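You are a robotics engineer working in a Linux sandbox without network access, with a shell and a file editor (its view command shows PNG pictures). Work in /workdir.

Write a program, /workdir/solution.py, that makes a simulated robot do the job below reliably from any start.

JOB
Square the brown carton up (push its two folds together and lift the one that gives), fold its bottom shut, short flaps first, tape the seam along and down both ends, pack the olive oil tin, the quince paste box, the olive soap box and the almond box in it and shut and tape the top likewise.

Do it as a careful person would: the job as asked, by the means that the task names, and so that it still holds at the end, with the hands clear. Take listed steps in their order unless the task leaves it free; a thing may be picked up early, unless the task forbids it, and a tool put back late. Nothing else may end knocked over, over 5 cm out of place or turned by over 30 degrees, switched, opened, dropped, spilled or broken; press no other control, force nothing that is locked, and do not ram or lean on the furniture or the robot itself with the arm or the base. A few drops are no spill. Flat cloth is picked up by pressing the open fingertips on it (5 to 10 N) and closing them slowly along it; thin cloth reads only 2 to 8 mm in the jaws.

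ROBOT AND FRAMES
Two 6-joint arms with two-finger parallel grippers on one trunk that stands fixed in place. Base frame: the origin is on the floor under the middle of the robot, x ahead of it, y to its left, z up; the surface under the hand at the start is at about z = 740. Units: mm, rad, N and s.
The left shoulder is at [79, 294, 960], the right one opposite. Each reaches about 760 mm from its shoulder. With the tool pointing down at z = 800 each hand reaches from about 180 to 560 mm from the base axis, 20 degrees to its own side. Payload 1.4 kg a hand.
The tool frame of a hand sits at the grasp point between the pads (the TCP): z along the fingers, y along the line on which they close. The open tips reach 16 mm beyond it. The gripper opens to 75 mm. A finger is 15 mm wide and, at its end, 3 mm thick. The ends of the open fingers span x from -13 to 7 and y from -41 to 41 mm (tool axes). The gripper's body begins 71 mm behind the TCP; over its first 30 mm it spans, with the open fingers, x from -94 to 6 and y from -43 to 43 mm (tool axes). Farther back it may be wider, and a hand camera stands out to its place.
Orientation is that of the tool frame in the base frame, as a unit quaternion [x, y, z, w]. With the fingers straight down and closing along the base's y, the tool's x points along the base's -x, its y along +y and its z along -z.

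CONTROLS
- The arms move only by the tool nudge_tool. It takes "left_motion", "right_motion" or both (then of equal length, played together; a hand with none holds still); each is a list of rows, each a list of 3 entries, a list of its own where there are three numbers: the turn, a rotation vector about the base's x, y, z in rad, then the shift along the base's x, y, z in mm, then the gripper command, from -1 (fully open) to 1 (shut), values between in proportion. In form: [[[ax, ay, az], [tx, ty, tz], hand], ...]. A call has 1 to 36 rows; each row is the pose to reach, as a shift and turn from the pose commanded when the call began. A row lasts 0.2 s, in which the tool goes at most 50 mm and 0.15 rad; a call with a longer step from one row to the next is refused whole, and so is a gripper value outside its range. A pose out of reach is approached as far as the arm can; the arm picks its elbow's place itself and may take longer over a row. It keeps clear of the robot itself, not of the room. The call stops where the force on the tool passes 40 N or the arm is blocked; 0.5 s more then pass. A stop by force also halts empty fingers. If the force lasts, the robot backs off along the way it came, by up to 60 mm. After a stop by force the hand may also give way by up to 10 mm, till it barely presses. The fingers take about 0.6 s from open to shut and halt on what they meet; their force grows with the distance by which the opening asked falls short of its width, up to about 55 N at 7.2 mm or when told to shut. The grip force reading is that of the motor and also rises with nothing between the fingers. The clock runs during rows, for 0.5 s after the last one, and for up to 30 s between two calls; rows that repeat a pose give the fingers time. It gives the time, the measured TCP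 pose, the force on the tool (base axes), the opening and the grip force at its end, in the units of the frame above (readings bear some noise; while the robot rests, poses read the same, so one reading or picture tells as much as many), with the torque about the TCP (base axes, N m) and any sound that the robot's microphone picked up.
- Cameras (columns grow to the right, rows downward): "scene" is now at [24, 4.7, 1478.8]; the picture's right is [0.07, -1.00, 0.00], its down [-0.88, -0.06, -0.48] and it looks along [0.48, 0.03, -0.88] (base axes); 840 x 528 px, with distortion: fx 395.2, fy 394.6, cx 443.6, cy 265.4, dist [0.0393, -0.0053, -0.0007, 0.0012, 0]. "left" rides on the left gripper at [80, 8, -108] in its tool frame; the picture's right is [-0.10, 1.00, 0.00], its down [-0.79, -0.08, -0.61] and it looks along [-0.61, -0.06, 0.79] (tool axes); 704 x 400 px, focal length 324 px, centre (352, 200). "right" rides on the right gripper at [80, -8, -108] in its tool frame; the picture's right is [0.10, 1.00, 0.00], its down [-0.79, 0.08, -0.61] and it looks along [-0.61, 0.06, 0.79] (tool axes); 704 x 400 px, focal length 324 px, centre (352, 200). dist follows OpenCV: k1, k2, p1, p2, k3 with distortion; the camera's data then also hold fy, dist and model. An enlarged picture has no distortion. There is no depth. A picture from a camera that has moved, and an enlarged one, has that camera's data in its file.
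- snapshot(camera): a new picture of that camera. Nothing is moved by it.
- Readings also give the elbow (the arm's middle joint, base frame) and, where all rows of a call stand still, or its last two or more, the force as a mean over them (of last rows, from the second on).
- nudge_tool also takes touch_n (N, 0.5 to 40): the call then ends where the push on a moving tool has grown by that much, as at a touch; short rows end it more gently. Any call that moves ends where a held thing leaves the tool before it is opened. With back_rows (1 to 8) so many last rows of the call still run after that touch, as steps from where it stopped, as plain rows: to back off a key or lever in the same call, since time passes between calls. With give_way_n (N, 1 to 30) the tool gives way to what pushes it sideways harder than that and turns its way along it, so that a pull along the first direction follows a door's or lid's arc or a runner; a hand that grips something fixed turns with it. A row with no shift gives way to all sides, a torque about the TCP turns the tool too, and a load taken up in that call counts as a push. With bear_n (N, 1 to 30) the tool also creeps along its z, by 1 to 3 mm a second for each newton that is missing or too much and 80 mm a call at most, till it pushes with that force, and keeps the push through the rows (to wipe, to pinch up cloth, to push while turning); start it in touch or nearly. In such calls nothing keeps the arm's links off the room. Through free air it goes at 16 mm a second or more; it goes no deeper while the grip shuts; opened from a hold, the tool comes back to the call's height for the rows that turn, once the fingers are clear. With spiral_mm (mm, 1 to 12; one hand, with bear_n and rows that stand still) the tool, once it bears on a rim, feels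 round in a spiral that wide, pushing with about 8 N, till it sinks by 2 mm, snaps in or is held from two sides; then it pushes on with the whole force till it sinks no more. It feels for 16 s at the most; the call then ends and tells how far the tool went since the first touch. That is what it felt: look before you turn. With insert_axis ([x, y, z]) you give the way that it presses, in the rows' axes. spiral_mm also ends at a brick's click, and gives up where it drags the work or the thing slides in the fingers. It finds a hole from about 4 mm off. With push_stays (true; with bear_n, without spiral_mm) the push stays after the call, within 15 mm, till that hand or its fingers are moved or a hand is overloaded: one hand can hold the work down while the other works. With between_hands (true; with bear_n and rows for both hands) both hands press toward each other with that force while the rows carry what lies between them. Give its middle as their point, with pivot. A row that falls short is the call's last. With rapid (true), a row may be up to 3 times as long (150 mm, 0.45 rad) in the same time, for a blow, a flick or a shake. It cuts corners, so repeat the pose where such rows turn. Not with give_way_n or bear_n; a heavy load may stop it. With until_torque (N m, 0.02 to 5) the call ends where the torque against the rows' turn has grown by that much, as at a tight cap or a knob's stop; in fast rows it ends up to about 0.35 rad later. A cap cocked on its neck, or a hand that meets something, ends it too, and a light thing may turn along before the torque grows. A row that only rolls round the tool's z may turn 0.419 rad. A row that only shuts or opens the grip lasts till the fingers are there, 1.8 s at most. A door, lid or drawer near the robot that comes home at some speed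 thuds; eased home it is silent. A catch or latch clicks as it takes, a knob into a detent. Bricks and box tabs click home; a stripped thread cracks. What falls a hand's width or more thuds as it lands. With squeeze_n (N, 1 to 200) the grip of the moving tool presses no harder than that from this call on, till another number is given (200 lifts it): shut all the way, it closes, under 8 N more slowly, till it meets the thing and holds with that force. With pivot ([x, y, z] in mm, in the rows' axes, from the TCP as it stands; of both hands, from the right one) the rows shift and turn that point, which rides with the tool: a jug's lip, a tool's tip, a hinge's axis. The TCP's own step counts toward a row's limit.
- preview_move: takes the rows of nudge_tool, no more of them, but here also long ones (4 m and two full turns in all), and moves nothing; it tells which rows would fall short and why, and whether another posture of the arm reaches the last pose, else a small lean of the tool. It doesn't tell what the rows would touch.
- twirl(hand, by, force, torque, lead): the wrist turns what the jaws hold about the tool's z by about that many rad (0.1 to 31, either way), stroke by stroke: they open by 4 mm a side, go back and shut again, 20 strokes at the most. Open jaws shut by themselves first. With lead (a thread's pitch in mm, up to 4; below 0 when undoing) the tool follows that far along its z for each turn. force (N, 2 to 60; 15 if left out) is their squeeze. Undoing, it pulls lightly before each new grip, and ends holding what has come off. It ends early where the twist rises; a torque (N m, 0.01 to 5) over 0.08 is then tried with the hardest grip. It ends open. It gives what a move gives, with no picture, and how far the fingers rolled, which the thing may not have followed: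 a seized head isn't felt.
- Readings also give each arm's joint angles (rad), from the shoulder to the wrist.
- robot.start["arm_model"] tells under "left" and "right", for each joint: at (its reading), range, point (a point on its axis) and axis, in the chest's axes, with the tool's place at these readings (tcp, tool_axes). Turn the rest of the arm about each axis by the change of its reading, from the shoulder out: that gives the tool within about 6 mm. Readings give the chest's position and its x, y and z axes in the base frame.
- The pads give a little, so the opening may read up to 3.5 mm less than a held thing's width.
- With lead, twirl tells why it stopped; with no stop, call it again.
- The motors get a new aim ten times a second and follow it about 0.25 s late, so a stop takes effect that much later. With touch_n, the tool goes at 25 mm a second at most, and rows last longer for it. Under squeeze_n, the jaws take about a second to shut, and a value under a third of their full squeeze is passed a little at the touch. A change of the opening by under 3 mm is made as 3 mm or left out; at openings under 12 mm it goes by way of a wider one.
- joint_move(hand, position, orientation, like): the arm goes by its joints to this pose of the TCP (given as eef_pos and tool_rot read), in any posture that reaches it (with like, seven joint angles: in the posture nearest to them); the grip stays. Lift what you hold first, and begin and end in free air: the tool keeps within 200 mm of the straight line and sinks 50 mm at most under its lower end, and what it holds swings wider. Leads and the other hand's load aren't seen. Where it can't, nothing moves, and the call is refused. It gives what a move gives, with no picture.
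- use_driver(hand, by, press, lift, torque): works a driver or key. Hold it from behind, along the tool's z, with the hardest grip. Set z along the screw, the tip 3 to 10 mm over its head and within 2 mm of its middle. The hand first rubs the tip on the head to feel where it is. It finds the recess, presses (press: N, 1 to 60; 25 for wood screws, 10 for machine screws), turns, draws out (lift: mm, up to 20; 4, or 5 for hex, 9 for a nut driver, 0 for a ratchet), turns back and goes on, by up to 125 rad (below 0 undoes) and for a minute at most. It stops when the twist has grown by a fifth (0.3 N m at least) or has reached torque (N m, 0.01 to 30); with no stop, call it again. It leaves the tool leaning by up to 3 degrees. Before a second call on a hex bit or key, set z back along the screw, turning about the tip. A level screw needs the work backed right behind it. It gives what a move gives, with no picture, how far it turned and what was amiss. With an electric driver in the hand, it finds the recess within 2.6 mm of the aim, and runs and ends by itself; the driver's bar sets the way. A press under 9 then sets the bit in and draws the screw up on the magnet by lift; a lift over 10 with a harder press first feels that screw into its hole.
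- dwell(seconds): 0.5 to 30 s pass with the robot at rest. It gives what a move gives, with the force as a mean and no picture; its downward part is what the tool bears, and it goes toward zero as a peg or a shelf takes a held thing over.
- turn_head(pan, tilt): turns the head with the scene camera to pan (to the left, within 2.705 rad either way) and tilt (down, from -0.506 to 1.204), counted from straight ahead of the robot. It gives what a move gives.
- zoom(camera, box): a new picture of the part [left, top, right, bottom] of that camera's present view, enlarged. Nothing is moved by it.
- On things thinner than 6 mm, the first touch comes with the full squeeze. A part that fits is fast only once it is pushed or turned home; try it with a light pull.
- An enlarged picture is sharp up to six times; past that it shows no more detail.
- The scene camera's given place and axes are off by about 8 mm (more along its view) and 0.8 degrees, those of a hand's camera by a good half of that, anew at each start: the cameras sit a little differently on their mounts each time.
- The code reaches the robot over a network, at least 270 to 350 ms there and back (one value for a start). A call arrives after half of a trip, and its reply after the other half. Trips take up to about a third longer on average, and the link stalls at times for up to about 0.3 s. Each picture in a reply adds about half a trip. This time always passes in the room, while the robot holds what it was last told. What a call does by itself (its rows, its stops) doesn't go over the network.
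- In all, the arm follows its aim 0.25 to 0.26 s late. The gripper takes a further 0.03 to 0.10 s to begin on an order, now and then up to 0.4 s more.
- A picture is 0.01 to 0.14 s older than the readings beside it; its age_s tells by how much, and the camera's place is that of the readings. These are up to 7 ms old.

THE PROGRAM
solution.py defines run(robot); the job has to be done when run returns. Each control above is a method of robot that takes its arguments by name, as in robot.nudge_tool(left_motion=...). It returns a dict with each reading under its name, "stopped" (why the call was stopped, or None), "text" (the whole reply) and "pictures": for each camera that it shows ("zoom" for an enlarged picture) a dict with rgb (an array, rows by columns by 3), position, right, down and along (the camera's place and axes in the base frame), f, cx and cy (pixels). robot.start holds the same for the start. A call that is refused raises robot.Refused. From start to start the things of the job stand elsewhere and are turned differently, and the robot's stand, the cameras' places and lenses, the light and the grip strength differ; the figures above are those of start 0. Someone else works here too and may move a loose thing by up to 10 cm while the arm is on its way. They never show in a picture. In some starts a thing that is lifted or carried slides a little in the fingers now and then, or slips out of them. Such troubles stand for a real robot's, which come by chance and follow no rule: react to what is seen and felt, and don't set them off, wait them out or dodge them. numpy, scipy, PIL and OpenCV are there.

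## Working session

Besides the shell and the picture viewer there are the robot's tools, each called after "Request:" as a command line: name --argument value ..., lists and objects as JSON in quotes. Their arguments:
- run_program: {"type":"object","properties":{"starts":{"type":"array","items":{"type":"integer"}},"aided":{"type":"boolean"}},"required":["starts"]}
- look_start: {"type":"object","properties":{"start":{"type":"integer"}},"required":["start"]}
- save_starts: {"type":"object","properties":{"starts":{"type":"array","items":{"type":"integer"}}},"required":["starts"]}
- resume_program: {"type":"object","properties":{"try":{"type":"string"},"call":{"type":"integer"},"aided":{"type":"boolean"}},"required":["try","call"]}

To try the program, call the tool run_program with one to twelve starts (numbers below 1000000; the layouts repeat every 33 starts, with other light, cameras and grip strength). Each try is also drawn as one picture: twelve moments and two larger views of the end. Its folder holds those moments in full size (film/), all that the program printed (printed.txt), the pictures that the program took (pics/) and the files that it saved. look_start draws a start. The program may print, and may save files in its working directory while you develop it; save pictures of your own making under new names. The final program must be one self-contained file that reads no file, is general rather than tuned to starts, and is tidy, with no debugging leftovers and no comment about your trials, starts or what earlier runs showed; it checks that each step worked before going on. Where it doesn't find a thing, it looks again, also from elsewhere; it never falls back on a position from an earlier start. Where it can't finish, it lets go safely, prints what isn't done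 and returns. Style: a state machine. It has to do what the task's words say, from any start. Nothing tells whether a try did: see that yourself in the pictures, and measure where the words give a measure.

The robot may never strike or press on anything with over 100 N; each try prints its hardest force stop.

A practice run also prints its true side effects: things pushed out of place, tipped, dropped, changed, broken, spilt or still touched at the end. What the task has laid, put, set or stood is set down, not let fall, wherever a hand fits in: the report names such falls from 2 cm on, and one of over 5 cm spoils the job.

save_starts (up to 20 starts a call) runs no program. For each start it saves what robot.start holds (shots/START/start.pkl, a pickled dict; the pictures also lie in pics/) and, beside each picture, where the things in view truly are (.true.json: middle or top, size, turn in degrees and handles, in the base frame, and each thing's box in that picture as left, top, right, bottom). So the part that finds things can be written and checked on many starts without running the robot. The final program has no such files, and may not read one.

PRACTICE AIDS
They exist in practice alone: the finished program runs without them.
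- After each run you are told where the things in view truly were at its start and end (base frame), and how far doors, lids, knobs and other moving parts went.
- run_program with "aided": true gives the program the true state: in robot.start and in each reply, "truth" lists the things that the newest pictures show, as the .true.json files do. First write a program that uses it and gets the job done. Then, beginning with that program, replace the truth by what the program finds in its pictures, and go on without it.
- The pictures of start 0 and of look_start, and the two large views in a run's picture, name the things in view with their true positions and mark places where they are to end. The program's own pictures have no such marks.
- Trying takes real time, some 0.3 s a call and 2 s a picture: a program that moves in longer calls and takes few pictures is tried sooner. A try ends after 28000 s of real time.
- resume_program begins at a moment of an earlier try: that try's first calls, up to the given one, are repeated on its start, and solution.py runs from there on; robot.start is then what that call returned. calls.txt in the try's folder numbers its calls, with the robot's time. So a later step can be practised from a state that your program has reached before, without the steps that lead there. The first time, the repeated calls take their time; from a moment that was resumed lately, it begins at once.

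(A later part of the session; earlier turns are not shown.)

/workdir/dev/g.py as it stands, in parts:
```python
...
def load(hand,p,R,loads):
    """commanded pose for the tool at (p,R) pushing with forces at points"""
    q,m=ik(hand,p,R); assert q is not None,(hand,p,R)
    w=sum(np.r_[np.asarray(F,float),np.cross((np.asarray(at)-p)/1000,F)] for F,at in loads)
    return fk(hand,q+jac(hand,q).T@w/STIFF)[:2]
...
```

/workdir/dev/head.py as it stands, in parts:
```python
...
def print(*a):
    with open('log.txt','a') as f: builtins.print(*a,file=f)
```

```bash
cd /workdir; cat dev/g.py; cat dev/e2.py dev/dry.py dev/col.py dev/vis.py; cat lg pm cm; tail -3 runs/075_start24/calls.txt
```

```text
TAU=np.radians(15); GH=180.
GP=A(GH,38,6); GR=frame([-np.sin(TAU),0,np.cos(TAU)],y=[0,-1,0])
def gunR(psi,al):
    t=A(np.cos(psi),np.sin(psi),0); al=np.radians(al); h=t*np.cos(al)+Z*np.sin(al); m=-t*np.sin(al)+Z*np.cos(al)
    return np.array([h,m,np.cross(h,m)]).T
def lying(yaw):
    h=-A(np.cos(yaw),np.sin(yaw),0); m=A(-np.sin(yaw),np.cos(yaw),0)
    return np.array([h,m,np.cross(h,m)]).T
def load(hand,p,R,loads):
    """commanded pose for the tool at (p,R) pushing with forces at points"""
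    q,m=ik(hand,p,R); assert q is not None,(hand,p,R)
    w=sum(np.r_[np.asarray(F,float),np.cross((np.asarray(at)-p)/1000,F)] for F,at in loads)
    return fk(hand,q+jac(hand,q).T@w/STIFF)[:2]
GW=4.3
def gunpose(roller,G,F=(0,0,0),w=1):
    return load('right',roller+G@GP,G@GR,[(F,roller),(Z*GW*w,roller+G@A(130,45,0))])
def roller_now(b):
    G=b.ori('right')@GR.T; return b.pos('right')-G@GP,G
def gshow(b,tag):
    r,G=roller_now(b); print(f"{tag} t{b.r['t']:.0f} roller{r} al{np.degrees(np.arctan2(G[2,0],G[2,1])):.1f} k{G[:,2]*100} F{b.force('right')} T{A(*b.r['right_torque'])*10} w{b.width('right')}")
def gun_pick(b,c,yaw):
    L=lying(yaw); roller=A(c[0],c[1],769)-L@A(141,51,0); p=roller+L@GP
    for d in np.arange(0,0.6,0.02):
        R=Rz(d)@L@GR
        if min(ik('right',p+Z*z,R)[1] for z in (0,100))>0.05: break
    print('misalign',d,ik('right',p,R))
    b.move(right=jpath(b,'right',p+Z*100,R,OPEN,10),turn=0.73)
    b.move(right=(p,),speed=100,hold=1); b.settle(right=(p,R)); print(p); b.show('at','right'); b.snap('right')
    b.move(right=(None,None,SHUT),hold=4,squeeze_n=200); b.show('shut','right'); b.snap('right')
    b.move(right=load('right',p+Z*100,R,[(Z*GW,roller+Z*100+L@A(130,45,0))]),speed=100,hold=2); b.show('up','right'); gshow(b,'up'); b.snap(); print(b.truth.get('green tape gun')); b.snap('right')
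    b.mem['gun']=(p,R)
def tape_tools(c,yaw,zt):
    Yw=Rz(yaw); O=A(c[0],c[1],zt)
    def at(y,z,al,F=(0,0,0),x=0): return gunpose(O+Yw@A(x,y,z),gunR(yaw+np.pi/2,al),Yw@A(*F))+(SHUT,)
    return at
def where(b):
    if 'brown carton' in b.truth:
        t=T(b,''); a=np.radians(t['yaw']+90); b.mem['now']=(A(*t['centre'])+Rz(a)@X*76.7)[:2],a
    return b.mem['now']
def look(b,tag,z=True,zt=918):
    gshow(b,tag); p=b.snap(); b.carton(); g=b.truth.get('green tape gun'); m,yaw=where(b); O=A(m[0],m[1],zt)
    G=roller_now(b)[1]; psi=np.arctan2(G[1,2],G[0,2])+np.pi/2; off=None
    if g:
        d=A(*g['handles'][0])-g['centre']; al=np.degrees(np.arctan2(d[2],d@Rz(psi)@X)+0.152)
        G2=rot(Rz(psi)@X,np.radians(90-g['tilt']))@gunR(psi,al)
        r=A(*g['centre'])-G2@A(137,55,0); off=r-roller_now(b)[0]; print('    gun',Rz(-yaw)@(r-O),round(al),g['tilt'],'off',Rz(-yaw)@off,'L',Rz(-yaw)@b.force('left'),'R',Rz(-yaw)@b.force('right'))
    if z: zoomat(b.robot,'scene',p,O-Z*20,240)
    return off
def swivel(b,c,yaw,c1,yaw1,zh,y=70):
    def pose(h,t,F,z=4):
        m=c+(c1-c)*t; a=yaw+(yaw1-yaw)*t
        if h=='left': return carton_tools(m,a,zh)('left',A(0,y,z),aim(-90,50),-Z*F,75)
        p,R=finger(h,A(m[0],m[1],zh)+Rz(a)@A(-25,-75,z),0.6); return press(h,p,R,-Z*F)+(SHUT,)
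    b.move(right=jpath(b,'right',*pose('right',0,0,50)))
    b.move(right=pose('right',0,7),left=pose('left',0,10),speed=80,hold=1)
    b.move(**{h:[pose(h,t,F) for t in np.linspace(0,1.1,7)[1:]] for h,F in (('left',10),('right',7))},speed=60,turn=0.3,hold=1); b.snap(); b.carton('swivel'); b.show('swivel')
    b.move(right=pose('right',1.1,0,90),left=pose('left',1,12),speed=100,hold=1); b.snap(); b.carton('swivel')
def clamp(h,c,yaw,roll=0.0,F=0.0,gap=0.0,lift=0.0,back=0.0):
    Yw=Rz(yaw); s=SIDE[h]
    R=Yw@(Ry(np.radians(roll))@aim(-90,60) if h=='left' else aim(27-back*0.2,62,17-back*0.1))
    return press(h,tip(c+Yw@(A(0,s*(115+gap),0)+back*(A(0,0.2,0.7) if h=='left' else A(-1,0,0.4))),R),R,Yw@A(0,-s*F,lift))+(opening(60) if h=='left' else SHUT,)
def both(*poses): return {h:[clamp(h,*p) for p in poses] for h in SIDE}
def swivel(b,c,yaw,c1,yaw1,z,up=12,F=7):
    c=A(c[0],c[1],z); c1=A(c1[0],c1[1],z)
    b.move(**{h:jpath(b,h,*clamp(h,c,yaw,0,0,30,0,90)) for h in SIDE})
    b.move(**both((c,yaw,0,0,20),(c,yaw,0,0,3)),speed=100,hold=1); b.show('beside')
    b.move(**both((c,yaw,0,F)),speed=60,hold=1); b.show('clamp'); b.snap(); b.carton('clamp')
    b.move(**both((c+Z*up,yaw,0,F,0,1),*[(c+(c1-c)*t+Z*up,yaw+(yaw1-yaw)*t,0,F,0,1) for t in np.linspace(0,1,6)[1:]]),speed=80,turn=0.4,hold=1); b.snap(); b.carton('turned'); b.show('turned')
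    b.move(**both((c1-Z*4,yaw1,0,F),(c1,yaw1,0,0),(c1,yaw1,0,0,14,0,10),(c1,yaw1,0,0,20,0,110)),speed=80,hold=1); b.snap(); b.carton('free')
def holdtop(c,yaw,zt):
    put=carton_tools(c,yaw,zt-1.5)
    def hold(y,Fy=0,F=13,z=4): return put('left',A(0,y,z),aim(-90,45),(0,-Fy,-F),75)
    def side(y=10,Fy=0,F=13,z=4,x=24,az=-146,be=60): return put('left',A(x,y,z),aim(az,be),(0,-Fy,-F),0)
    return hold,side
def tape_start(b,c,yaw,zt,dx=4):
    hold,side=holdtop(c,yaw,zt); at0=tape_tools(c,yaw,zt)
    def at(y,z,al,F=(0,0,0)): return at0(y,z,al,F,x=dx)
    b.move(right=jpath(b,'right',*at(-175,40,80),12),turn=0.5,hold=2); gshow(b,'swung')
    b.move(right=at(-150,-55,88),hold=2); look(b,'before',0,zt); mark(b,'gun')
    b.move(right=at(-128,-66,88),speed=60)
    b.move(right=at(-126,-66,88,(0,6,0)),left=hold(75,6),speed=60,hold=1); look(b,'wall',0,zt)
    b.move(right=at(-126,-22,88,(0,6,2.5)),speed=50,hold=1)
    b.move(right=[at(-126,-8,86,(0,3,2.5)),at(-126,8,84,(0,2,2))],left=hold(75,3),speed=50,hold=1); look(b,'edge',0,zt)
    b.move(right=[at(-118,13,82,(0,1,0)),at(-112,12,80,(0,1,-8))],speed=60,hold=1); look(b,'over',0,zt)
    b.move(right=at(-50,12,79,(0,2,-8)),speed=50,hold=1); look(b,'top',0,zt); mark(b,'top')
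def tape_end(b,c,yaw,zt,dx=2):
    hold,side=holdtop(c,yaw,zt); at0=tape_tools(c,yaw,zt)
    def at(y,z,al,F=(0,0,0)): return at0(y,z,al,F,x=dx)
    b.move(right=at(-50,12,79,(0,2,-11)),left=[hold(75,0,0),hold(100,0,0,40),side(70,0,0,45,90,-140,60),side(30,0,0,45,100,-148,62)],speed=120,hold=1)
    b.move(right=[at(10,12,60,(0,2,-11)),at(70,12,46,(0,2,-11))],speed=50,hold=1); look(b,'top',1,zt)
    b.move(left=[side(10,0,0,35,40),side(10,0,0,10),side()],speed=100,hold=1); look(b,'side',1,zt); mark(b,'side')
    b.move(right=at(95,14,40,(0,2,-7)),speed=50,hold=1); look(b,'top',0,zt)
    b.move(right=[at(106,14,38,(0,2,-5)),at(120,8,36,(0,2,-3))],speed=50,hold=1); look(b,'edge',0,zt)
    b.move(right=[at(130,-15,36,(0,0,-2)),at(129,-20,36,(0,-5,-2))],left=[side(),side(Fy=-3)],speed=50,hold=1); look(b,'wall',0,zt)
    b.move(right=at(129,-70,36,(0,-5,-2)),speed=50,hold=1); look(b,'down',0,zt); mark(b,'down')
    for al in (48,56,64):
        b.move(right=at(129,-70,al,(0,-5,0)),speed=50,hold=1); look(b,'cut',0,zt)
    b.move(right=at(150,-65,64),left=side(),speed=50,hold=1); look(b,'off',0,zt)
    b.move(left=[side(F=0),side(10,0,0,50,90)],speed=100,hold=1)
    b.move(right=[at(165,40,70),at(100,100,80),at(-100,100,85)],speed=120,hold=1); look(b,'away',1,zt); mark(b,'taped')
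def gun_back(b):
    p,R=b.mem['gun']; G=R@GR.T; r=p-G@GP
    b.move(right=jpath(b,'right',*gunpose(r+Z*100,G),SHUT,12),turn=0.5,hold=1); b.show('over','right')
    b.move(right=[gunpose(r+Z*10,G),gunpose(r-Z*6,G,w=0)],speed=80,hold=1); b.show('down','right')
    b.move(right=[(None,None,OPEN)]*4+[(p+Z*110,R)],speed=100,hold=1); b.snap(); print(b.truth.get('green tape gun'))
def tumble(b,c,yaw,c1,yaw1,rho,F=7):
    """a quarter turn about the long axis"""
    z0,zup,z1={0:(866,900,818),90:(818,850,793)}[rho]
    def pose(t,z,F=0,gap=0,lift=0,back=0):
        a=yaw+(yaw1-yaw)*t; m=A(*(c+(c1-c)*t),z)+Rz(a)@Ry(np.radians(rho+90*t))@A(0,0,-8)
        return (m,a,-45+90*t,F,gap,lift,back)
    b.move(**{h:jpath(b,h,*clamp(h,*pose(0,z0,0,25,0,110))) for h in SIDE})
    b.move(**both(pose(0,z0,0,16,0,15),pose(0,z0,0,3)),speed=100,hold=1); b.show('beside')
    b.move(**both(pose(0,z0,F)),speed=60,hold=1); b.show('clamp'); b.snap(); b.carton('clamp')
    b.move(**both(*[pose(t,zup,F,0,1) for t in np.linspace(0,1,7)]),speed=80,turn=0.5,hold=1); b.snap(); b.carton('turned'); b.show('turned')
    b.move(**both(pose(1,z1-4,F),pose(1,z1),pose(1,z1,0,20),pose(1,z1,0,25,0,110)),speed=80,hold=1); b.snap(); b.carton('free')
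def clamp(h,c,yaw,roll=0.0,F=0.0,gap=0.0,lift=0.0,back=0.0):
    Yw=Rz(yaw); s=SIDE[h]; k=np.clip((np.degrees(yaw)-15)/38,0,1)
    R=Yw@(Ry(np.radians(roll))@aim(-90,62) if h=='left' else aim(55-28*k-back*0.2,62,17*k-back*0.1*k))
    return press(h,tip(c+Yw@(A(0,s*(115+gap),0)+back*(A(0,0.2,0.7) if h=='left' else A(-1,0,0.4))),R),R,Yw@A(0,-s*F,lift))+(opening(60) if h=='left' else SHUT,)
def tumble(b,c,yaw,c1,yaw1,rho,F=7):
    """a quarter turn about the long axis"""
    z0,zup,z1={0:(866,900,818),90:(818,850,793)}[rho]
    def pose(u,t,z,F=0,gap=0,lift=0,back=0):
        a=yaw+(yaw1-yaw)*u; m=A(*(c+(c1-c)*u),z)+Rz(a)@Ry(np.radians(rho+90*t))@A(0,0,-5)-Z*5
        return (m,a,-43+90*t,F,gap,lift,back)
    b.move(**{h:jpath(b,h,*clamp(h,*pose(0,0,z0,0,25,0,110))) for h in SIDE})
    b.move(**both(pose(0,0,z0,0,16,0,15),pose(0,0,z0,0,3)),speed=100,hold=1); b.show('beside')
    b.move(**both(pose(0,0,z0,F)),speed=60,hold=1); b.show('clamp'); b.snap(); b.carton('clamp')
    b.move(**both(*[pose(u,0,z0+12+(zup-z0-12)*u,F,0,1) for u in np.linspace(0,1,4)]),speed=80,turn=0.5,hold=1); b.snap(); b.carton('lifted')
    b.move(**both(*[pose(1,t,zup,F,0,1) for t in np.linspace(0,0.5,4)[1:]]),speed=80,turn=0.5,hold=1); b.snap(); b.carton('half')
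    b.move(**both(*[pose(1,t,zup,F,0,1) for t in np.linspace(0.5,1,4)[1:]]),speed=80,turn=0.5,hold=1); b.snap(); b.carton('turned'); b.show('turned')
    b.move(**both(pose(1,1,z1-4,F),pose(1,1,z1),pose(1,1,z1,0,20),pose(1,1,z1,0,25,0,110)),speed=80,hold=1); b.snap(); b.carton('free')
def clamp(h,c,yaw,F=0.0,gap=0.0,lift=0.0,back=0.0):
    Yw=Rz(yaw); s=SIDE[h]; k=np.clip((np.degrees(yaw)-15)/38,0,1)
    R=Yw@(aim(-80-40*k,62) if h=='left' else aim(55-25*k-back*0.15*k,60,17*k-back*0.1*k))
    t=c+Yw@(A(0,s*(113.5+gap),0)+back*(A(0,0.2,0.7) if h=='left' else A(-0.8*k,-0.2*(1-k),0.8-0.35*k)))
    return press(h,t-R@A(-6,0,16),R,Yw@A(0,-s*F,lift))+(SHUT,)
def tumble(b,c,yaw,c1,yaw1,rho,F=6):
    """a quarter turn about the long axis"""
    x0,z0,zup,x1,z1={0:(-55,863,930,-3,873),90:(-36,795,856,-24,830)}[rho]
    P0=A(*c,z0)+Rz(yaw)@X*x0; P1=A(*c1,z1)+Rz(yaw1)@X*x1; bias={h:0 for h in SIDE}
    def pose(u,z,*k):
        P=P0+(P1-P0)*u; return (A(P[0],P[1],z),yaw+(yaw1-yaw)*u)+k
    def both(*ps): return {h:[(lambda w:(w[0]-bias[h],)+w[1:])(clamp(h,*p)) for p in ps] for h in SIDE}
    b.move(**{h:jpath(b,h,*clamp(h,*pose(0,z0,0,25,0,90))) for h in SIDE})
    b.move(**both(pose(0,z0,0,18,0,15),pose(0,z0,0,10)),speed=100,hold=1); b.show('beside')
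    bias={h:b.pos(h)-b.p[h] for h in SIDE}
    b.move(**both(pose(0,z0,0,0),pose(0,z0,F)),speed=60,hold=1); b.show('clamp'); b.snap(); b.carton('clamp')
    for us in ((0.25,0.5),(0.75,1)):
        b.move(**both(*[pose(u,z0+(zup-z0)*u,F,0,0.5) for u in us]),speed=60,turn=0.4,hold=1); b.snap(); b.carton('lifted'); b.show('lifted')
    b.move(**both(pose(1,z1-8,F)),speed=50,hold=1); b.snap(); b.carton('down')
    b.move(**both(pose(1,z1),pose(1,z1,0,20),pose(1,z1,0,25,0,90)),speed=80,hold=1); b.snap(); b.carton('free')
def run(robot):
    b=Bot(robot); restore(b,'072'); b.snap(); c,yaw=where(b)
    tumble(b,c,yaw,A(465,-45),np.radians(15),0); mark(b,'side')
    c,yaw=A(465,-45),np.radians(15)
    if 'brown carton' in b.truth:
        if abs(T(b,'')['tilt']-180)>10: return
        c=A(*T(b,'')['centre'][:2]); yaw=np.radians(T(b,'')['yaw']+90)
    tumble(b,c,yaw,A(450,-20),np.radians(5),90); mark(b,'up')
"""dry run of solution.py with a perfect fake robot: reports reach trouble and arm distances"""
import sys,pickle,os,numpy as np,json
sys.path.insert(0,'/workdir')
from scipy.spatial.transform import Rotation as Ro
os.chdir('/tmp')
import solution as S, builtins
from solution import *
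print=builtins.print
exec(open('/workdir/dev/col.py').read())
S.print=lambda *a: builtins.print(*a) if a and str(a[0]).startswith(('!!','MARK')) else None
class Fake:
    class Refused(Exception): pass
    def __init__(s,p,R,truth):
        s.p=dict(p); s.R=dict(R); s.truth=truth; s.t=0; s.start=s.reply()
    def reply(s):
        r={'t':s.t,'stopped':None,'text':'','truth':s.truth,'pictures':{c:None for c in('scene','left','right')}}
        for h in s.p: r.update({h+'_eef_pos':s.p[h],h+'_tool_rot':Ro.from_matrix(s.R[h]).as_quat(),h+'_grip_width':20,h+'_grip_force':0,h+'_contact_force':[0,0,0],h+'_torque':[0,0,0]})
        return r
    def snapshot(s,**k): return s.reply()
    def dwell(s,**k): return s.reply()
    def zoom(s,**k): return s.reply()
    def nudge_tool(s,**k):
        p0,R0=dict(s.p),dict(s.R); n=max(len(k.get(h+'_motion',[])) for h in s.p); s.t+=n*0.2+0.9; d=999; base=999; low=999; m={h:9 for h in s.p}
        for i in range(n):
            for h in s.p:
                if h+'_motion' in k: w=k[h+'_motion'][i]; s.p[h]=p0[h]+w[1]; s.R[h]=Ro.from_rotvec(w[0]).as_matrix()@R0[h]
            cs={h:capsules(h,s.p[h],s.R[h],30) for h in s.p}
            for h in cs: m[h]=min(m[h],cs[h][1])
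            for h in s.p:
                P=cloud(s.p[h],s.R[h],30); base=min(base,boxgap(P,A(-200,-450,800),A(170,450,860))); low=min(low,P[np.linalg.norm(P-s.p[h],axis=1)>60,2].min()-740)
            if all(c[0] for c in cs.values()): d=min(d,dist(cs['left'][0],cs['right'][0]))
        if base<30 or low<15 or d<50 or min(m.values())<0.15:
            f=sys._getframe(2); print(f.f_code.co_name,f.f_lineno,'dist',int(d),'base',int(base),'low',int(low),{h:round(float(v),2) for h,v in m.items()})
        return s.reply()
p,R,g,_=pickle.load(open('/workdir/runs/'+sys.argv[1],'rb'))
truth=[]
want=[(A(433,-78),np.radians(54))]
def sw(b,c,yaw,c1,yaw1,*a,_s=S.swivel): _s(b,c,yaw,c1,yaw1,*a); want.append((c1,yaw1))
S.swivel=sw; S.where=lambda b: want[-1]; S.look=lambda *a:None; S.mark=lambda b,t:print('MARK',t,round(b.r['t'])); S.restore=lambda *a:None
f=Fake(p,R,truth); S.run(f); print('t',f.t)
def capsules(h,p,R,w=75):
    q,m=ik(h,p,R)
    if q is None: return None,m
    _,_,(S,E,W4,W)=fk(h,q); Aq=Rz(-SIDE[h]*q[0]); E2=E+Aq@Ry(q[1]+q[2])@A(-60,0,0)
    t=lambda *v:p+R@A(*v)
    return [(S-Z*100,S,50),(S,E,38),(E,E2,42),(E2,W4,35),(W4,W,38),(W,t(-44,0,-110),36),(t(-70,0,-86),t(-20,0,-86),45),(t(-44,w/2,-60),t(-3,w/2,8),14),(t(-44,-w/2,-60),t(-3,-w/2,8),14),(t(6,0,-120),t(82,0,-122),22)],m
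def guncaps(r,G):
    t=lambda *v:r+G@A(*v)
    return [(t(0,0,-14),t(0,0,14),15),(t(20,10,0),t(107,62,0),30),(t(107,62,0),t(108,62,0),55),(t(163,38,0),t(285,38,0),18)]
TRUNK=[(A(0,0,860),A(0,0,1480),45)]
TS=np.linspace(0,1,7)
def dist(a,b):
    pa=np.array([s[0]+(s[1]-s[0])*t for s in a for t in TS]); ra=np.repeat([s[2] for s in a],7)
    pb=np.array([s[0]+(s[1]-s[0])*t for s in b for t in TS]); rb=np.repeat([s[2] for s in b],7)
    return (np.linalg.norm(pa[:,None]-pb[None],axis=2)-ra[:,None]-rb[None]).min()
def cloud(p,R,w=0):
    P=[]
    for s in (-1,1):
        for t in (0.3,0.6,1): P+=[(-13-79*t,s*(w/2+3+10*t),16-70*t),(7,s*(w/2+3+20*t),16-76*t)]
        P+=[(x,43*s,z) for x in (-94,-44,6) for z in (-73,-101)]
        P+=[(x,8+22*s,z) for x in (65,100) for z in (-105,-140)]
    P+=[(-44+36*np.cos(a),36*np.sin(a),z) for a in np.arange(0,6.2,0.78) for z in (-110,-166,-200)]
    return p+np.array(P)@R.T
def boxgap(P,lo,hi):
    d=np.maximum(lo-P,P-hi); return np.where((d>0).any(1),np.linalg.norm(np.maximum(d,0),axis=1),d.max(1)).min()
import numpy as np, cv2, json, pickle
from PIL import Image
def load(path):
    p=json.load(open(path.replace('.png','.json'))); p['rgb']=np.array(Image.open(path).convert('RGB')); return p
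def project(p,X):
    d=np.asarray(X,float)-np.array(p['position'])
    z=d@np.array(p['along']); x=d@np.array(p['right'])/z; y=d@np.array(p['down'])/z
    if p.get('dist'):
        k1,k2,p1,p2,k3=p['dist']; r=x*x+y*y; s=1+k1*r+k2*r*r+k3*r**3
        x,y=x*s+2*p1*x*y+p2*(r+2*x*x), y*s+p1*(r+2*y*y)+2*p2*x*y
        x=np.where(r>4,1e3,x)
    x=np.where(z>0,x,1e3)
    return np.stack([p['cx']+p['f']*x,p['cy']+p.get('fy',p['f'])*y],-1)
def ray(p,uv):
    uv=np.asarray(uv,float).reshape(-1,1,2)
    K=np.array([[p['f'],0,p['cx']],[0,p.get('fy',p['f']),p['cy']],[0,0,1]])
    n=cv2.undistortPoints(uv,K,np.array(p.get('dist') or [0,0,0,0,0],float)).reshape(-1,2)
    return n[:,:1]*p['right']+n[:,1:]*p['down']+np.array(p['along'])
def onplane(p,uv,z):
    d=ray(p,uv); o=np.array(p['position']); return o+d*((z-o[2])/d[:,2:])
def topview(p,z=740,x0=100,x1=950,y0=-800,y1=550,res=2.0):
    xs=np.arange(x1,x0,-res); ys=np.arange(y1,y0,-res)
    X=np.stack(list(np.meshgrid(xs,ys,indexing='ij'))+[np.full((len(xs),len(ys)),z)],-1)
    uv=project(p,X).astype(np.float32)
    return cv2.remap(p['rgb'],uv[...,0],uv[...,1],cv2.INTER_LINEAR)
#!/bin/bash
d=$(ls -d /workdir/runs/* | tail -1); echo $d; cat $d/log.txt | cut -c1-220 | tail -${1:-60}
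#!/bin/bash
# pm n cols width [pattern]: montage of last n pictures of last run
d=$(ls -d /workdir/runs/* | tail -1); python3 /workdir/montage.py /workdir/m.png ${2:-3} ${3:-520} $(ls $d/pics/*.png | grep -v 000_ | grep "${4:-png}" | tail -${1:-9})
#!/bin/bash
# cm n cols l t r b [scale]: montage of crops of the last n scene pictures of the last run
python3 - "$@" <<'P'
import sys,glob
from PIL import Image,ImageDraw
n,cols,l,t,r,b=map(int,sys.argv[1:7]); k=float(sys.argv[7]) if len(sys.argv)>7 else 1.3
d=sorted(glob.glob('/workdir/runs/*'))[-1]; fs=sorted(glob.glob(d+'/pics/*_scene.png'))[-n:]
w,h=int((r-l)*k),int((b-t)*k); M=Image.new('RGB',(w*cols,h*((len(fs)+cols-1)//cols)))
for i,f in enumerate(fs):
    im=Image.open(f).convert('RGB').crop((l,t,r,b)).resize((w,h),Image.BICUBIC); ImageDraw.Draw(im).text((2,2),f[-13:-10],fill='yellow'); M.paste(im,(i%cols*w,i//cols*h))
M.save('/workdir/m.png')
P
167 356.4 s snapshot
168 359.3 s nudge_tool
169 359.6 s snapshot
```

View /workdir/start0/pics/000_scene.png

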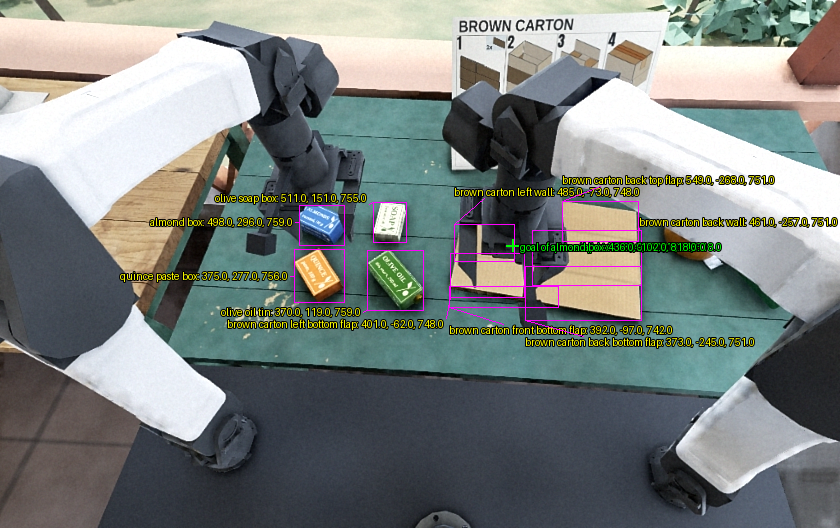

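```bash
cd /workdir; ls shots/0 shots/0/pics; python3 - <<'P'
import json,glob,numpy as np
import matplotlib
P
python3 - <<'P'
import json,glob,numpy as np
f=sorted(glob.glob('shots/0/pics/*scene*.true.json'))[0]
t=json.load(open(f)); 
t=t if isinstance(t,list) else t['things']
for x in t: print({k:v for k,v in x.items()})
P
```

```text
shots/0:
pics
start.pkl

shots/0/pics:
000_left.json
000_left.png
000_left.true.json
000_right.json
000_right.png
000_right.true.json
000_scene.json
000_scene.png
000_scene.true.json
{'name': 'brown carton', 'centre': [480.0, -108.0, 742.0], 'size': [220.0, 101.0, 4.0], 'yaw': -97.0, 'tilt': 0, 'foot_top_z': [740.0, 743.0]}
{'name': 'olive oil tin', 'centre': [370.0, 119.0, 759.0], 'size': [123.0, 55.0, 38.0], 'yaw': -137.0, 'tilt': 0, 'foot_top_z': [740.0, 778.0], 'box': [367, 250, 423, 310]}
{'name': 'brown carton inside', 'top': [436.0, -102.0, 818.0], 'size': [208.0, 138.0], 'yaw': -97.0}
{'name': 'quince paste box', 'centre': [375.0, 277.0, 756.0], 'size': [90.0, 56.0, 32.0], 'yaw': -141.0, 'tilt': 0, 'foot_top_z': [740.0, 772.0], 'box': [294, 249, 344, 302]}
{'name': 'olive soap box', 'centre': [511.0, 151.0, 755.0], 'size': [80.0, 52.0, 30.0], 'yaw': 176.0, 'tilt': 0, 'foot_top_z': [740.0, 770.0], 'box': [373, 202, 406, 242]}
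{'name': 'almond box', 'centre': [498.0, 296.0, 759.0], 'size': [88.0, 54.0, 38.0], 'yaw': -114.0, 'tilt': 0, 'foot_top_z': [740.0, 778.0], 'box': [299, 205, 344, 245]}
{'name': 'brown carton left bottom flap', 'centre': [401.0, -62.0, 748.0], 'handles': [[368.0, -82.0, 749.0]], 'moves': 'turns', 'axis': [-0.13, -0.99, 0.03], 'pivot': [438.0, -67.0, 748.0], 'now': 0.0, 'shut_open': [90.0, 0.0], 'box': [450, 253, 524, 297]}
{'name': 'brown carton front bottom flap', 'centre': [392.0, -97.0, 742.0], 'handles': [[367.0, -57.0, 742.0]], 'moves': 'turns', 'axis': [0.13, 0.99, 0.0], 'pivot': [430.0, -101.0, 742.0], 'now': 0.0, 'shut_open': [90.0, 0.0], 'box': [449, 286, 558, 307]}
{'name': 'brown carton back bottom flap', 'centre': [373.0, -245.0, 751.0], 'handles': [[339.0, -277.0, 751.0]], 'moves': 'turns', 'axis': [-0.13, -0.99, 0.0], 'pivot': [411.0, -250.0, 751.0], 'now': 0.0, 'shut_open': [90.0, 0.0], 'box': [525, 266, 641, 320]}
{'name': 'brown carton left wall', 'centre': [485.0, -73.0, 748.0], 'moves': 'turns', 'axis': [-0.99, 0.13, 0.0], 'pivot': [475.0, -148.0, 749.0], 'now': 2.0, 'shut_open': [90.0, 0.0], 'box': [454, 224, 514, 261]}
{'name': 'brown carton back wall', 'centre': [461.0, -257.0, 751.0], 'moves': 'turns', 'axis': [-0.99, 0.13, 0.0], 'pivot': [447.0, -366.0, 749.0], 'now': 178.0, 'shut_open': [90.0, 0.0], 'box': [532, 230, 641, 285]}
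{'name': 'brown carton left top flap', 'centre': [569.0, -84.0, 748.0], 'handles': [[599.0, -88.0, 748.0]], 'moves': 'turns', 'axis': [0.13, 0.99, -0.03], 'pivot': [531.0, -79.0, 748.0], 'now': 0.0, 'shut_open': [90.0, 0.0]}
{'name': 'brown carton front top flap', 'centre': [568.0, -119.0, 742.0], 'handles': [[598.0, -123.0, 742.0]], 'moves': 'turns', 'axis': [-0.13, -0.99, 0.0], 'pivot': [531.0, -114.0, 742.0], 'now': 0.0, 'shut_open': [90.0, 0.0]}
{'name': 'brown carton back top flap', 'centre': [549.0, -268.0, 751.0], 'handles': [[579.0, -272.0, 751.0]], 'moves': 'turns', 'axis': [0.13, 0.99, 0.0], 'pivot': [511.0, -263.0, 751.0], 'now': 0.0, 'shut_open': [90.0, 0.0], 'box': [562, 201, 638, 241]}Traceback (most recent call last):
  File "<stdin>", line 2, in <module>
ModuleNotFoundError: No module named 'matplotlib'
```

```bash
cd /workdir; cat > dev/lay.py <<'P'
import json,glob,numpy as np
def layout(i):
    o={}
    for f in sorted(glob.glob(f'/workdir/shots/{i}/pics/*.true.json')):
        t=json.load(open(f)); t=t if isinstance(t,list) else t['things']
        for x in t: o[x['name']]=x
    return o
GOODS=['olive oil tin','quince paste box','olive soap box','almond box']
P
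python3 - <<'P'
import sys; sys.path.insert(0,'dev')
from lay import *
import cv2
W=np.full((6*260,6*330,3),255,np.uint8)
for i in range(33):
    o=layout(i); s=''
    im=np.full((260,330,3),255,np.uint8)
    def P(x,y): return int((480-y)/4),int((1000-x)/4+20)
    def rect(c,sz,yaw,col):
        a=np.radians(yaw);u=np.array([np.cos(a),np.sin(a)]);v=np.array([-u[1],u[0]])
        pts=[P(*(np.array(c[:2])+u*sz[0]/2*i+v*sz[1]/2*j)) for i,j in((1,1),(1,-1),(-1,-1),(-1,1))]
        cv2.fillPoly(im,[np.array(pts)],col)
    for n,col in zip(GOODS,[(0,150,0),(0,120,255),(120,200,200),(200,80,0)]):
        if n in o:
            t=o[n];c=t['centre'];rect(c,t['size'],t['yaw'],col); d=np.hypot(c[0]-60,c[1]-300); rel=(t['yaw']-np.degrees(np.arctan2(c[1]-300,c[0]-60))+90)%180-90
            s+=f"({c[0]:.0f},{c[1]:.0f}) d{d:.0f} r{rel:+.0f} | "
    t=o['brown carton'];a=np.radians(t['yaw']);u=np.array([np.cos(a),np.sin(a)]);rect(np.array(t['centre'][:2])+u*75,(370,250),t['yaw'],(90,140,190))
    for n in o:
        if 'gun' in n: rect(o[n]['centre'],o[n]['size'],o[n]['yaw'],(0,0,0))
        elif 'carton' not in n and n not in GOODS: rect(o[n]['centre'],o[n]['size'],o[n]['yaw'],(200,0,200)); s+=n
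    cv2.circle(im,P(60,300),120,(150,150,150));cv2.circle(im,P(60,-300),120,(150,150,150))
    cv2.circle(im,P(60,300),160,(200,200,200));cv2.circle(im,P(60,-300),160,(200,200,200))
    cv2.putText(im,str(i),(5,15),0,0.5,(0,0,0)); cv2.rectangle(im,(0,0),(329,259),(0,0,0))
    W[i//6*260:i//6*260+260,i%6*330:i%6*330+330]=im
    print(i,s)
cv2.imwrite('m.png',W)
P
```

```text
0 (370,119) d359 r+73 | (375,277) d316 r+43 | (511,151) d475 r+14 | (498,296) d438 r+67 | 
1 (690,-1) d698 r-86 | (633,166) d588 r+13 | (511,106) d491 r-17 | (580,0) d600 r+36 | spindle block
2 (391,-94) d515 r+67 | (549,97) d529 r+44 | (603,-84) d665 r+44 | (680,38) d673 r+48 | spindle block
3 (487,156) d451 r+52 | (422,323) d363 r-4 | (668,104) d639 r+26 | (673,267) d614 r-59 | 
4 (398,-88) d515 r-51 | (445,65) d451 r+19 | (560,125) d530 r-40 | (325,64) d355 r-41 | spindle blocksteel press discTraceback (most recent call last):
  File "<stdin>", line 17, in <module>
KeyError: 'brown carton'
```

View /workdir/m.png

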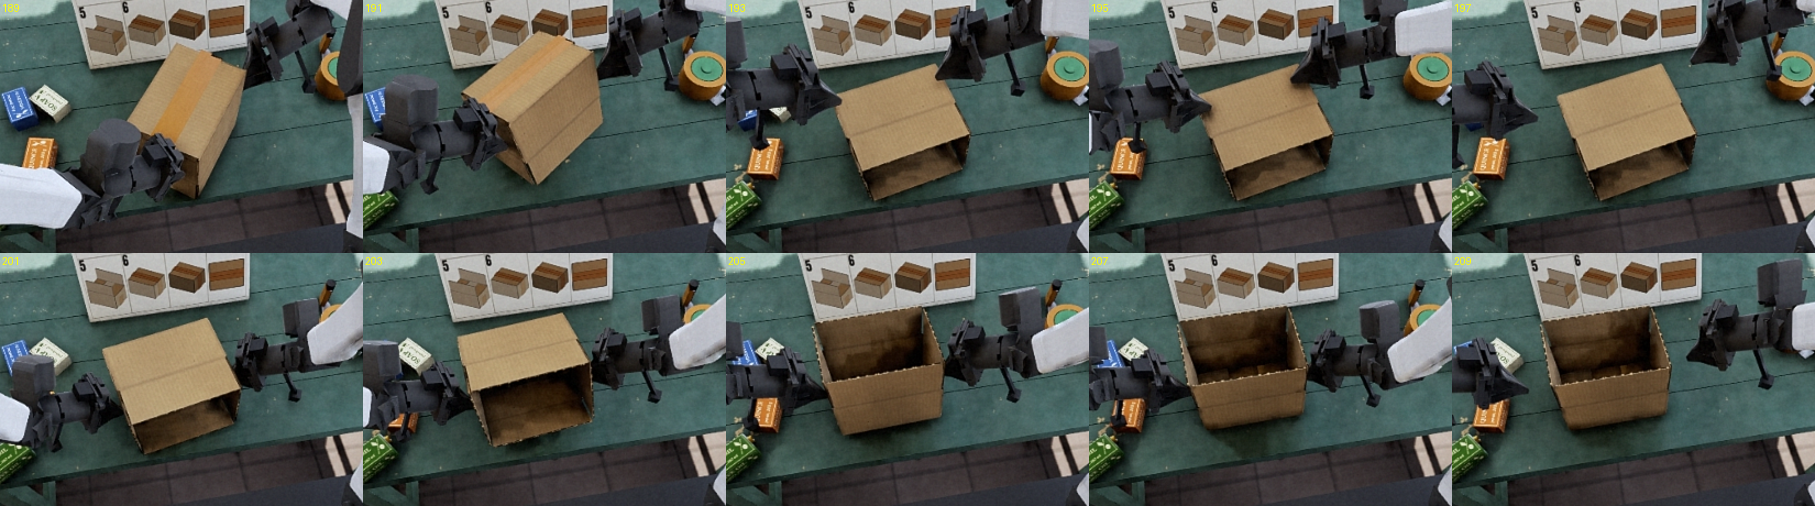

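```bash
cd /workdir; python3 - <<'P'
import sys; sys.path.insert(0,'dev')
from lay import *
import cv2
W=np.full((6*220,6*330,3),255,np.uint8)
for i in range(33):
    o=layout(i); s=''
    im=np.full((220,330,3),255,np.uint8)
    def P(x,y): return int((480-y)/4),int((900-x)/4+10)
    def rect(c,sz,yaw,col):
        a=np.radians(yaw);u=np.array([np.cos(a),np.sin(a)]);v=np.array([-u[1],u[0]])
        pts=[P(*(np.array(c[:2])+u*sz[0]/2*i+v*sz[1]/2*j)) for i,j in((1,1),(1,-1),(-1,-1),(-1,1))]
        cv2.fillPoly(im,[np.array(pts)],col)
    for n,col in zip(GOODS,[(0,150,0),(0,120,255),(120,200,200),(200,80,0)]):
        if n in o:
            t=o[n];c=t['centre'];rect(c,t['size'],t['yaw'],col); d=np.hypot(c[0]-60,c[1]-300); rel=(t['yaw']-np.degrees(np.arctan2(c[1]-300,c[0]-60))+90)%180-90
            s+=f"({c[0]:.0f},{c[1]:.0f}) d{d:.0f} r{rel:+.0f} | "
    if 'brown carton' in o:
      t=o['brown carton'];a=np.radians(t['yaw']);u=np.array([np.cos(a),np.sin(a)]);rect(np.array(t['centre'][:2])+u*75,(370,250),t['yaw'],(90,140,190))
    for n in o:
        if 'gun' in n: rect(o[n]['centre'],o[n]['size'],o[n]['yaw'],(0,0,0))
        elif 'carton' not in n and n not in GOODS: rect(o[n]['centre'],o[n]['size'],o[n]['yaw'],(200,0,200)); s+=n+str(o[n]['centre'])+str(o[n]['size'])
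    cv2.circle(im,P(60,300),120,(150,150,150));cv2.circle(im,P(60,-300),120,(150,150,150))
    cv2.circle(im,P(60,300),160,(200,200,200));cv2.circle(im,P(60,-300),160,(200,200,200))
    cv2.putText(im,str(i),(5,15),0,0.5,(0,0,0)); cv2.rectangle(im,(0,0),(329,219),(0,0,0))
    W[i//6*220:i//6*220+220,i%6*330:i%6*330+330]=im
    print(i,s)
cv2.imwrite('m.png',W)
P
```

```text
0 (370,119) d359 r+73 | (375,277) d316 r+43 | (511,151) d475 r+14 | (498,296) d438 r+67 | 
1 (690,-1) d698 r-86 | (633,166) d588 r+13 | (511,106) d491 r-17 | (580,0) d600 r+36 | spindle block[500.0, 688.0, 755.0][56.0, 56.0, 30.0]
2 (391,-94) d515 r+67 | (549,97) d529 r+44 | (603,-84) d665 r+44 | (680,38) d673 r+48 | spindle block[450.0, 688.0, 755.0][56.0, 56.0, 30.0]
3 (487,156) d451 r+52 | (422,323) d363 r-4 | (668,104) d639 r+26 | (673,267) d614 r-59 | 
4 (398,-88) d515 r-51 | (445,65) d451 r+19 | (560,125) d530 r-40 | (325,64) d355 r-41 | spindle block[400.0, 688.0, 755.0][56.0, 56.0, 30.0]steel press disc[560.0, 696.0, 806.0][120.0, 120.0, 4.0]
5 (428,35) d453 r-65 | (406,204) d359 r+42 | (597,14) d608 r+41 | (547,192) d499 r+12 | 
6 (333,13) d396 r-87 | (383,190) d341 r+65 | (544,19) d560 r-73 | (563,131) d531 r+34 | spindle block[350.0, 788.0, 755.0][56.0, 56.0, 30.0]steel press disc[510.0, 796.0, 806.0][120.0, 120.0, 4.0]
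7 (524,6) d549 r+58 | (373,-42) d464 r-39 | (651,128) d616 r-86 | (461,166) d423 r+38 | spindle block[450.0, 738.0, 755.0][56.0, 56.0, 30.0]steel press disc[610.0, 746.0, 806.0][120.0, 120.0, 4.0]
8 (454,86) d448 r+74 | (375,231) d322 r+68 | (620,61) d609 r-9 | (635,278) d575 r-7 | 
9 (346,-20) d429 r-61 | (399,157) d368 r-26 | (507,-50) d568 r-80 | (582,115) d554 r-39 | spindle block[400.0, 738.0, 755.0][56.0, 56.0, 30.0]steel press disc[560.0, 746.0, 806.0][120.0, 120.0, 4.0]
10 (327,-34) d428 r-19 | (420,84) d420 r+34 | (444,-45) d516 r+80 | (645,124) d611 r+28 | spindle block[400.0, 738.0, 755.0][56.0, 56.0, 30.0]
11 (465,112) d447 r+41 | (529,317) d469 r-60 | (742,58) d724 r+78 | (602,164) d559 r+7 | 
12 (365,-101) d504 r+71 | (520,137) d488 r+70 | (679,-47) d710 r+34 | (658,96) d632 r-17 | spindle block[450.0, 688.0, 755.0][56.0, 56.0, 30.0]
13 (421,-42) d497 r+30 | (428,132) d405 r-31 | (635,111) d605 r-47 | (619,-86) d679 r-31 | spindle block[450.0, 688.0, 755.0][56.0, 56.0, 30.0]
14 (264,101) d285 r-50 | (455,331) d396 r-39 | (545,126) d515 r-41 | (352,225) d301 r-85 | 
15 (472,95) d460 r-79 | (337,92) d346 r-21 | (465,252) d408 r+28 | (669,17) d672 r+9 | 
16 (441,41) d461 r-44 | (452,245) d396 r+11 | (577,193) d528 r+68 | (715,23) d711 r+69 | 
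17 (617,110) d589 r-5 | (430,83) d429 r+13 | (545,-17) d579 r-8 | (625,-142) d717 r-28 | spindle block[450.0, 738.0, 755.0][56.0, 56.0, 30.0]steel press disc[610.0, 746.0, 806.0][120.0, 120.0, 4.0]
18 (395,156) d365 r+3 | (441,341) d383 r-83 | (638,110) d608 r+49 | (631,262) d572 r-0 | 
19 (370,86) d377 r+34 | (456,183) d413 r+18 | (496,20) d518 r-18 | (610,126) d577 r+89 | spindle block[400.0, 788.0, 755.0][56.0, 56.0, 30.0]
20 (436,326) d377 r+35 | (487,105) d469 r+42 | (334,181) d299 r-50 | (703,215) d649 r-60 | 
21 (393,-3) d450 r+50 | (425,149) d395 r-20 | (530,-22) d570 r-52 | (621,23) d626 r-68 | spindle block[400.0, 738.0, 755.0][56.0, 56.0, 30.0]
22 (455,107) d440 r+88 | (678,207) d625 r-75 | (604,51) d598 r+41 | (562,264) d503 r-80 | 
23 (471,26) d494 r+34 | (391,143) d366 r-13 | (508,217) d456 r-8 | (696,103) d666 r+33 | spindle block[450.0, 738.0, 755.0][56.0, 56.0, 30.0]steel press disc[610.0, 746.0, 806.0][120.0, 120.0, 4.0]woven press mat[610.0, 798.0, 806.0][120.0, 120.0, 10.0]
24 (433,90) d428 r-26 | (453,250) d396 r-5 | (578,66) d568 r-77 | (581,227) d526 r+23 | 
25 (456,-47) d527 r+52 | (482,89) d472 r-1 | (626,33) d626 r+36 | (609,210) d556 r+57 | spindle block[500.0, 738.0, 755.0][56.0, 56.0, 30.0]
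26 (529,148) d493 r+41 | (401,300) d341 r-3 | (661,112) d630 r+6 | (633,335) d574 r-19 | 
27 (359,3) d421 r-55 | (402,192) d359 r-48 | (584,-6) d607 r-87 | (535,148) d499 r+27 | spindle block[450.0, 788.0, 755.0][56.0, 56.0, 30.0]steel press disc[610.0, 796.0, 806.0][120.0, 120.0, 4.0]
28 (428,60) d439 r+42 | (437,215) d386 r-55 | (676,-3) d686 r+85 | (568,41) d570 r-38 | spindle block[450.0, 788.0, 755.0][56.0, 56.0, 30.0]steel press disc[610.0, 796.0, 806.0][120.0, 120.0, 4.0]
29 (375,-9) d441 r-5 | (562,-27) d599 r+60 | (279,102) d295 r+40 | (502,142) d469 r+32 | spindle block[350.0, 738.0, 755.0][56.0, 56.0, 30.0]steel press disc[510.0, 746.0, 806.0][120.0, 120.0, 4.0]
30 (492,117) d469 r+31 | (454,220) d402 r+0 | (687,134) d649 r-37 | (700,265) d641 r+68 | spindle block[500.0, 838.0, 755.0][56.0, 56.0, 30.0]
31 (415,60) d429 r+42 | (341,201) d298 r-36 | (557,66) d549 r-58 | (579,193) d530 r-58 | spindle block[400.0, 788.0, 755.0][56.0, 56.0, 30.0]steel press disc[560.0, 796.0, 806.0][120.0, 120.0, 4.0]
32 (464,-78) d553 r-25 | (546,96) d527 r-34 | (573,-81) d639 r-80 | (676,-72) d720 r+33 | spindle block[500.0, 688.0, 755.0][56.0, 56.0, 30.0]
```

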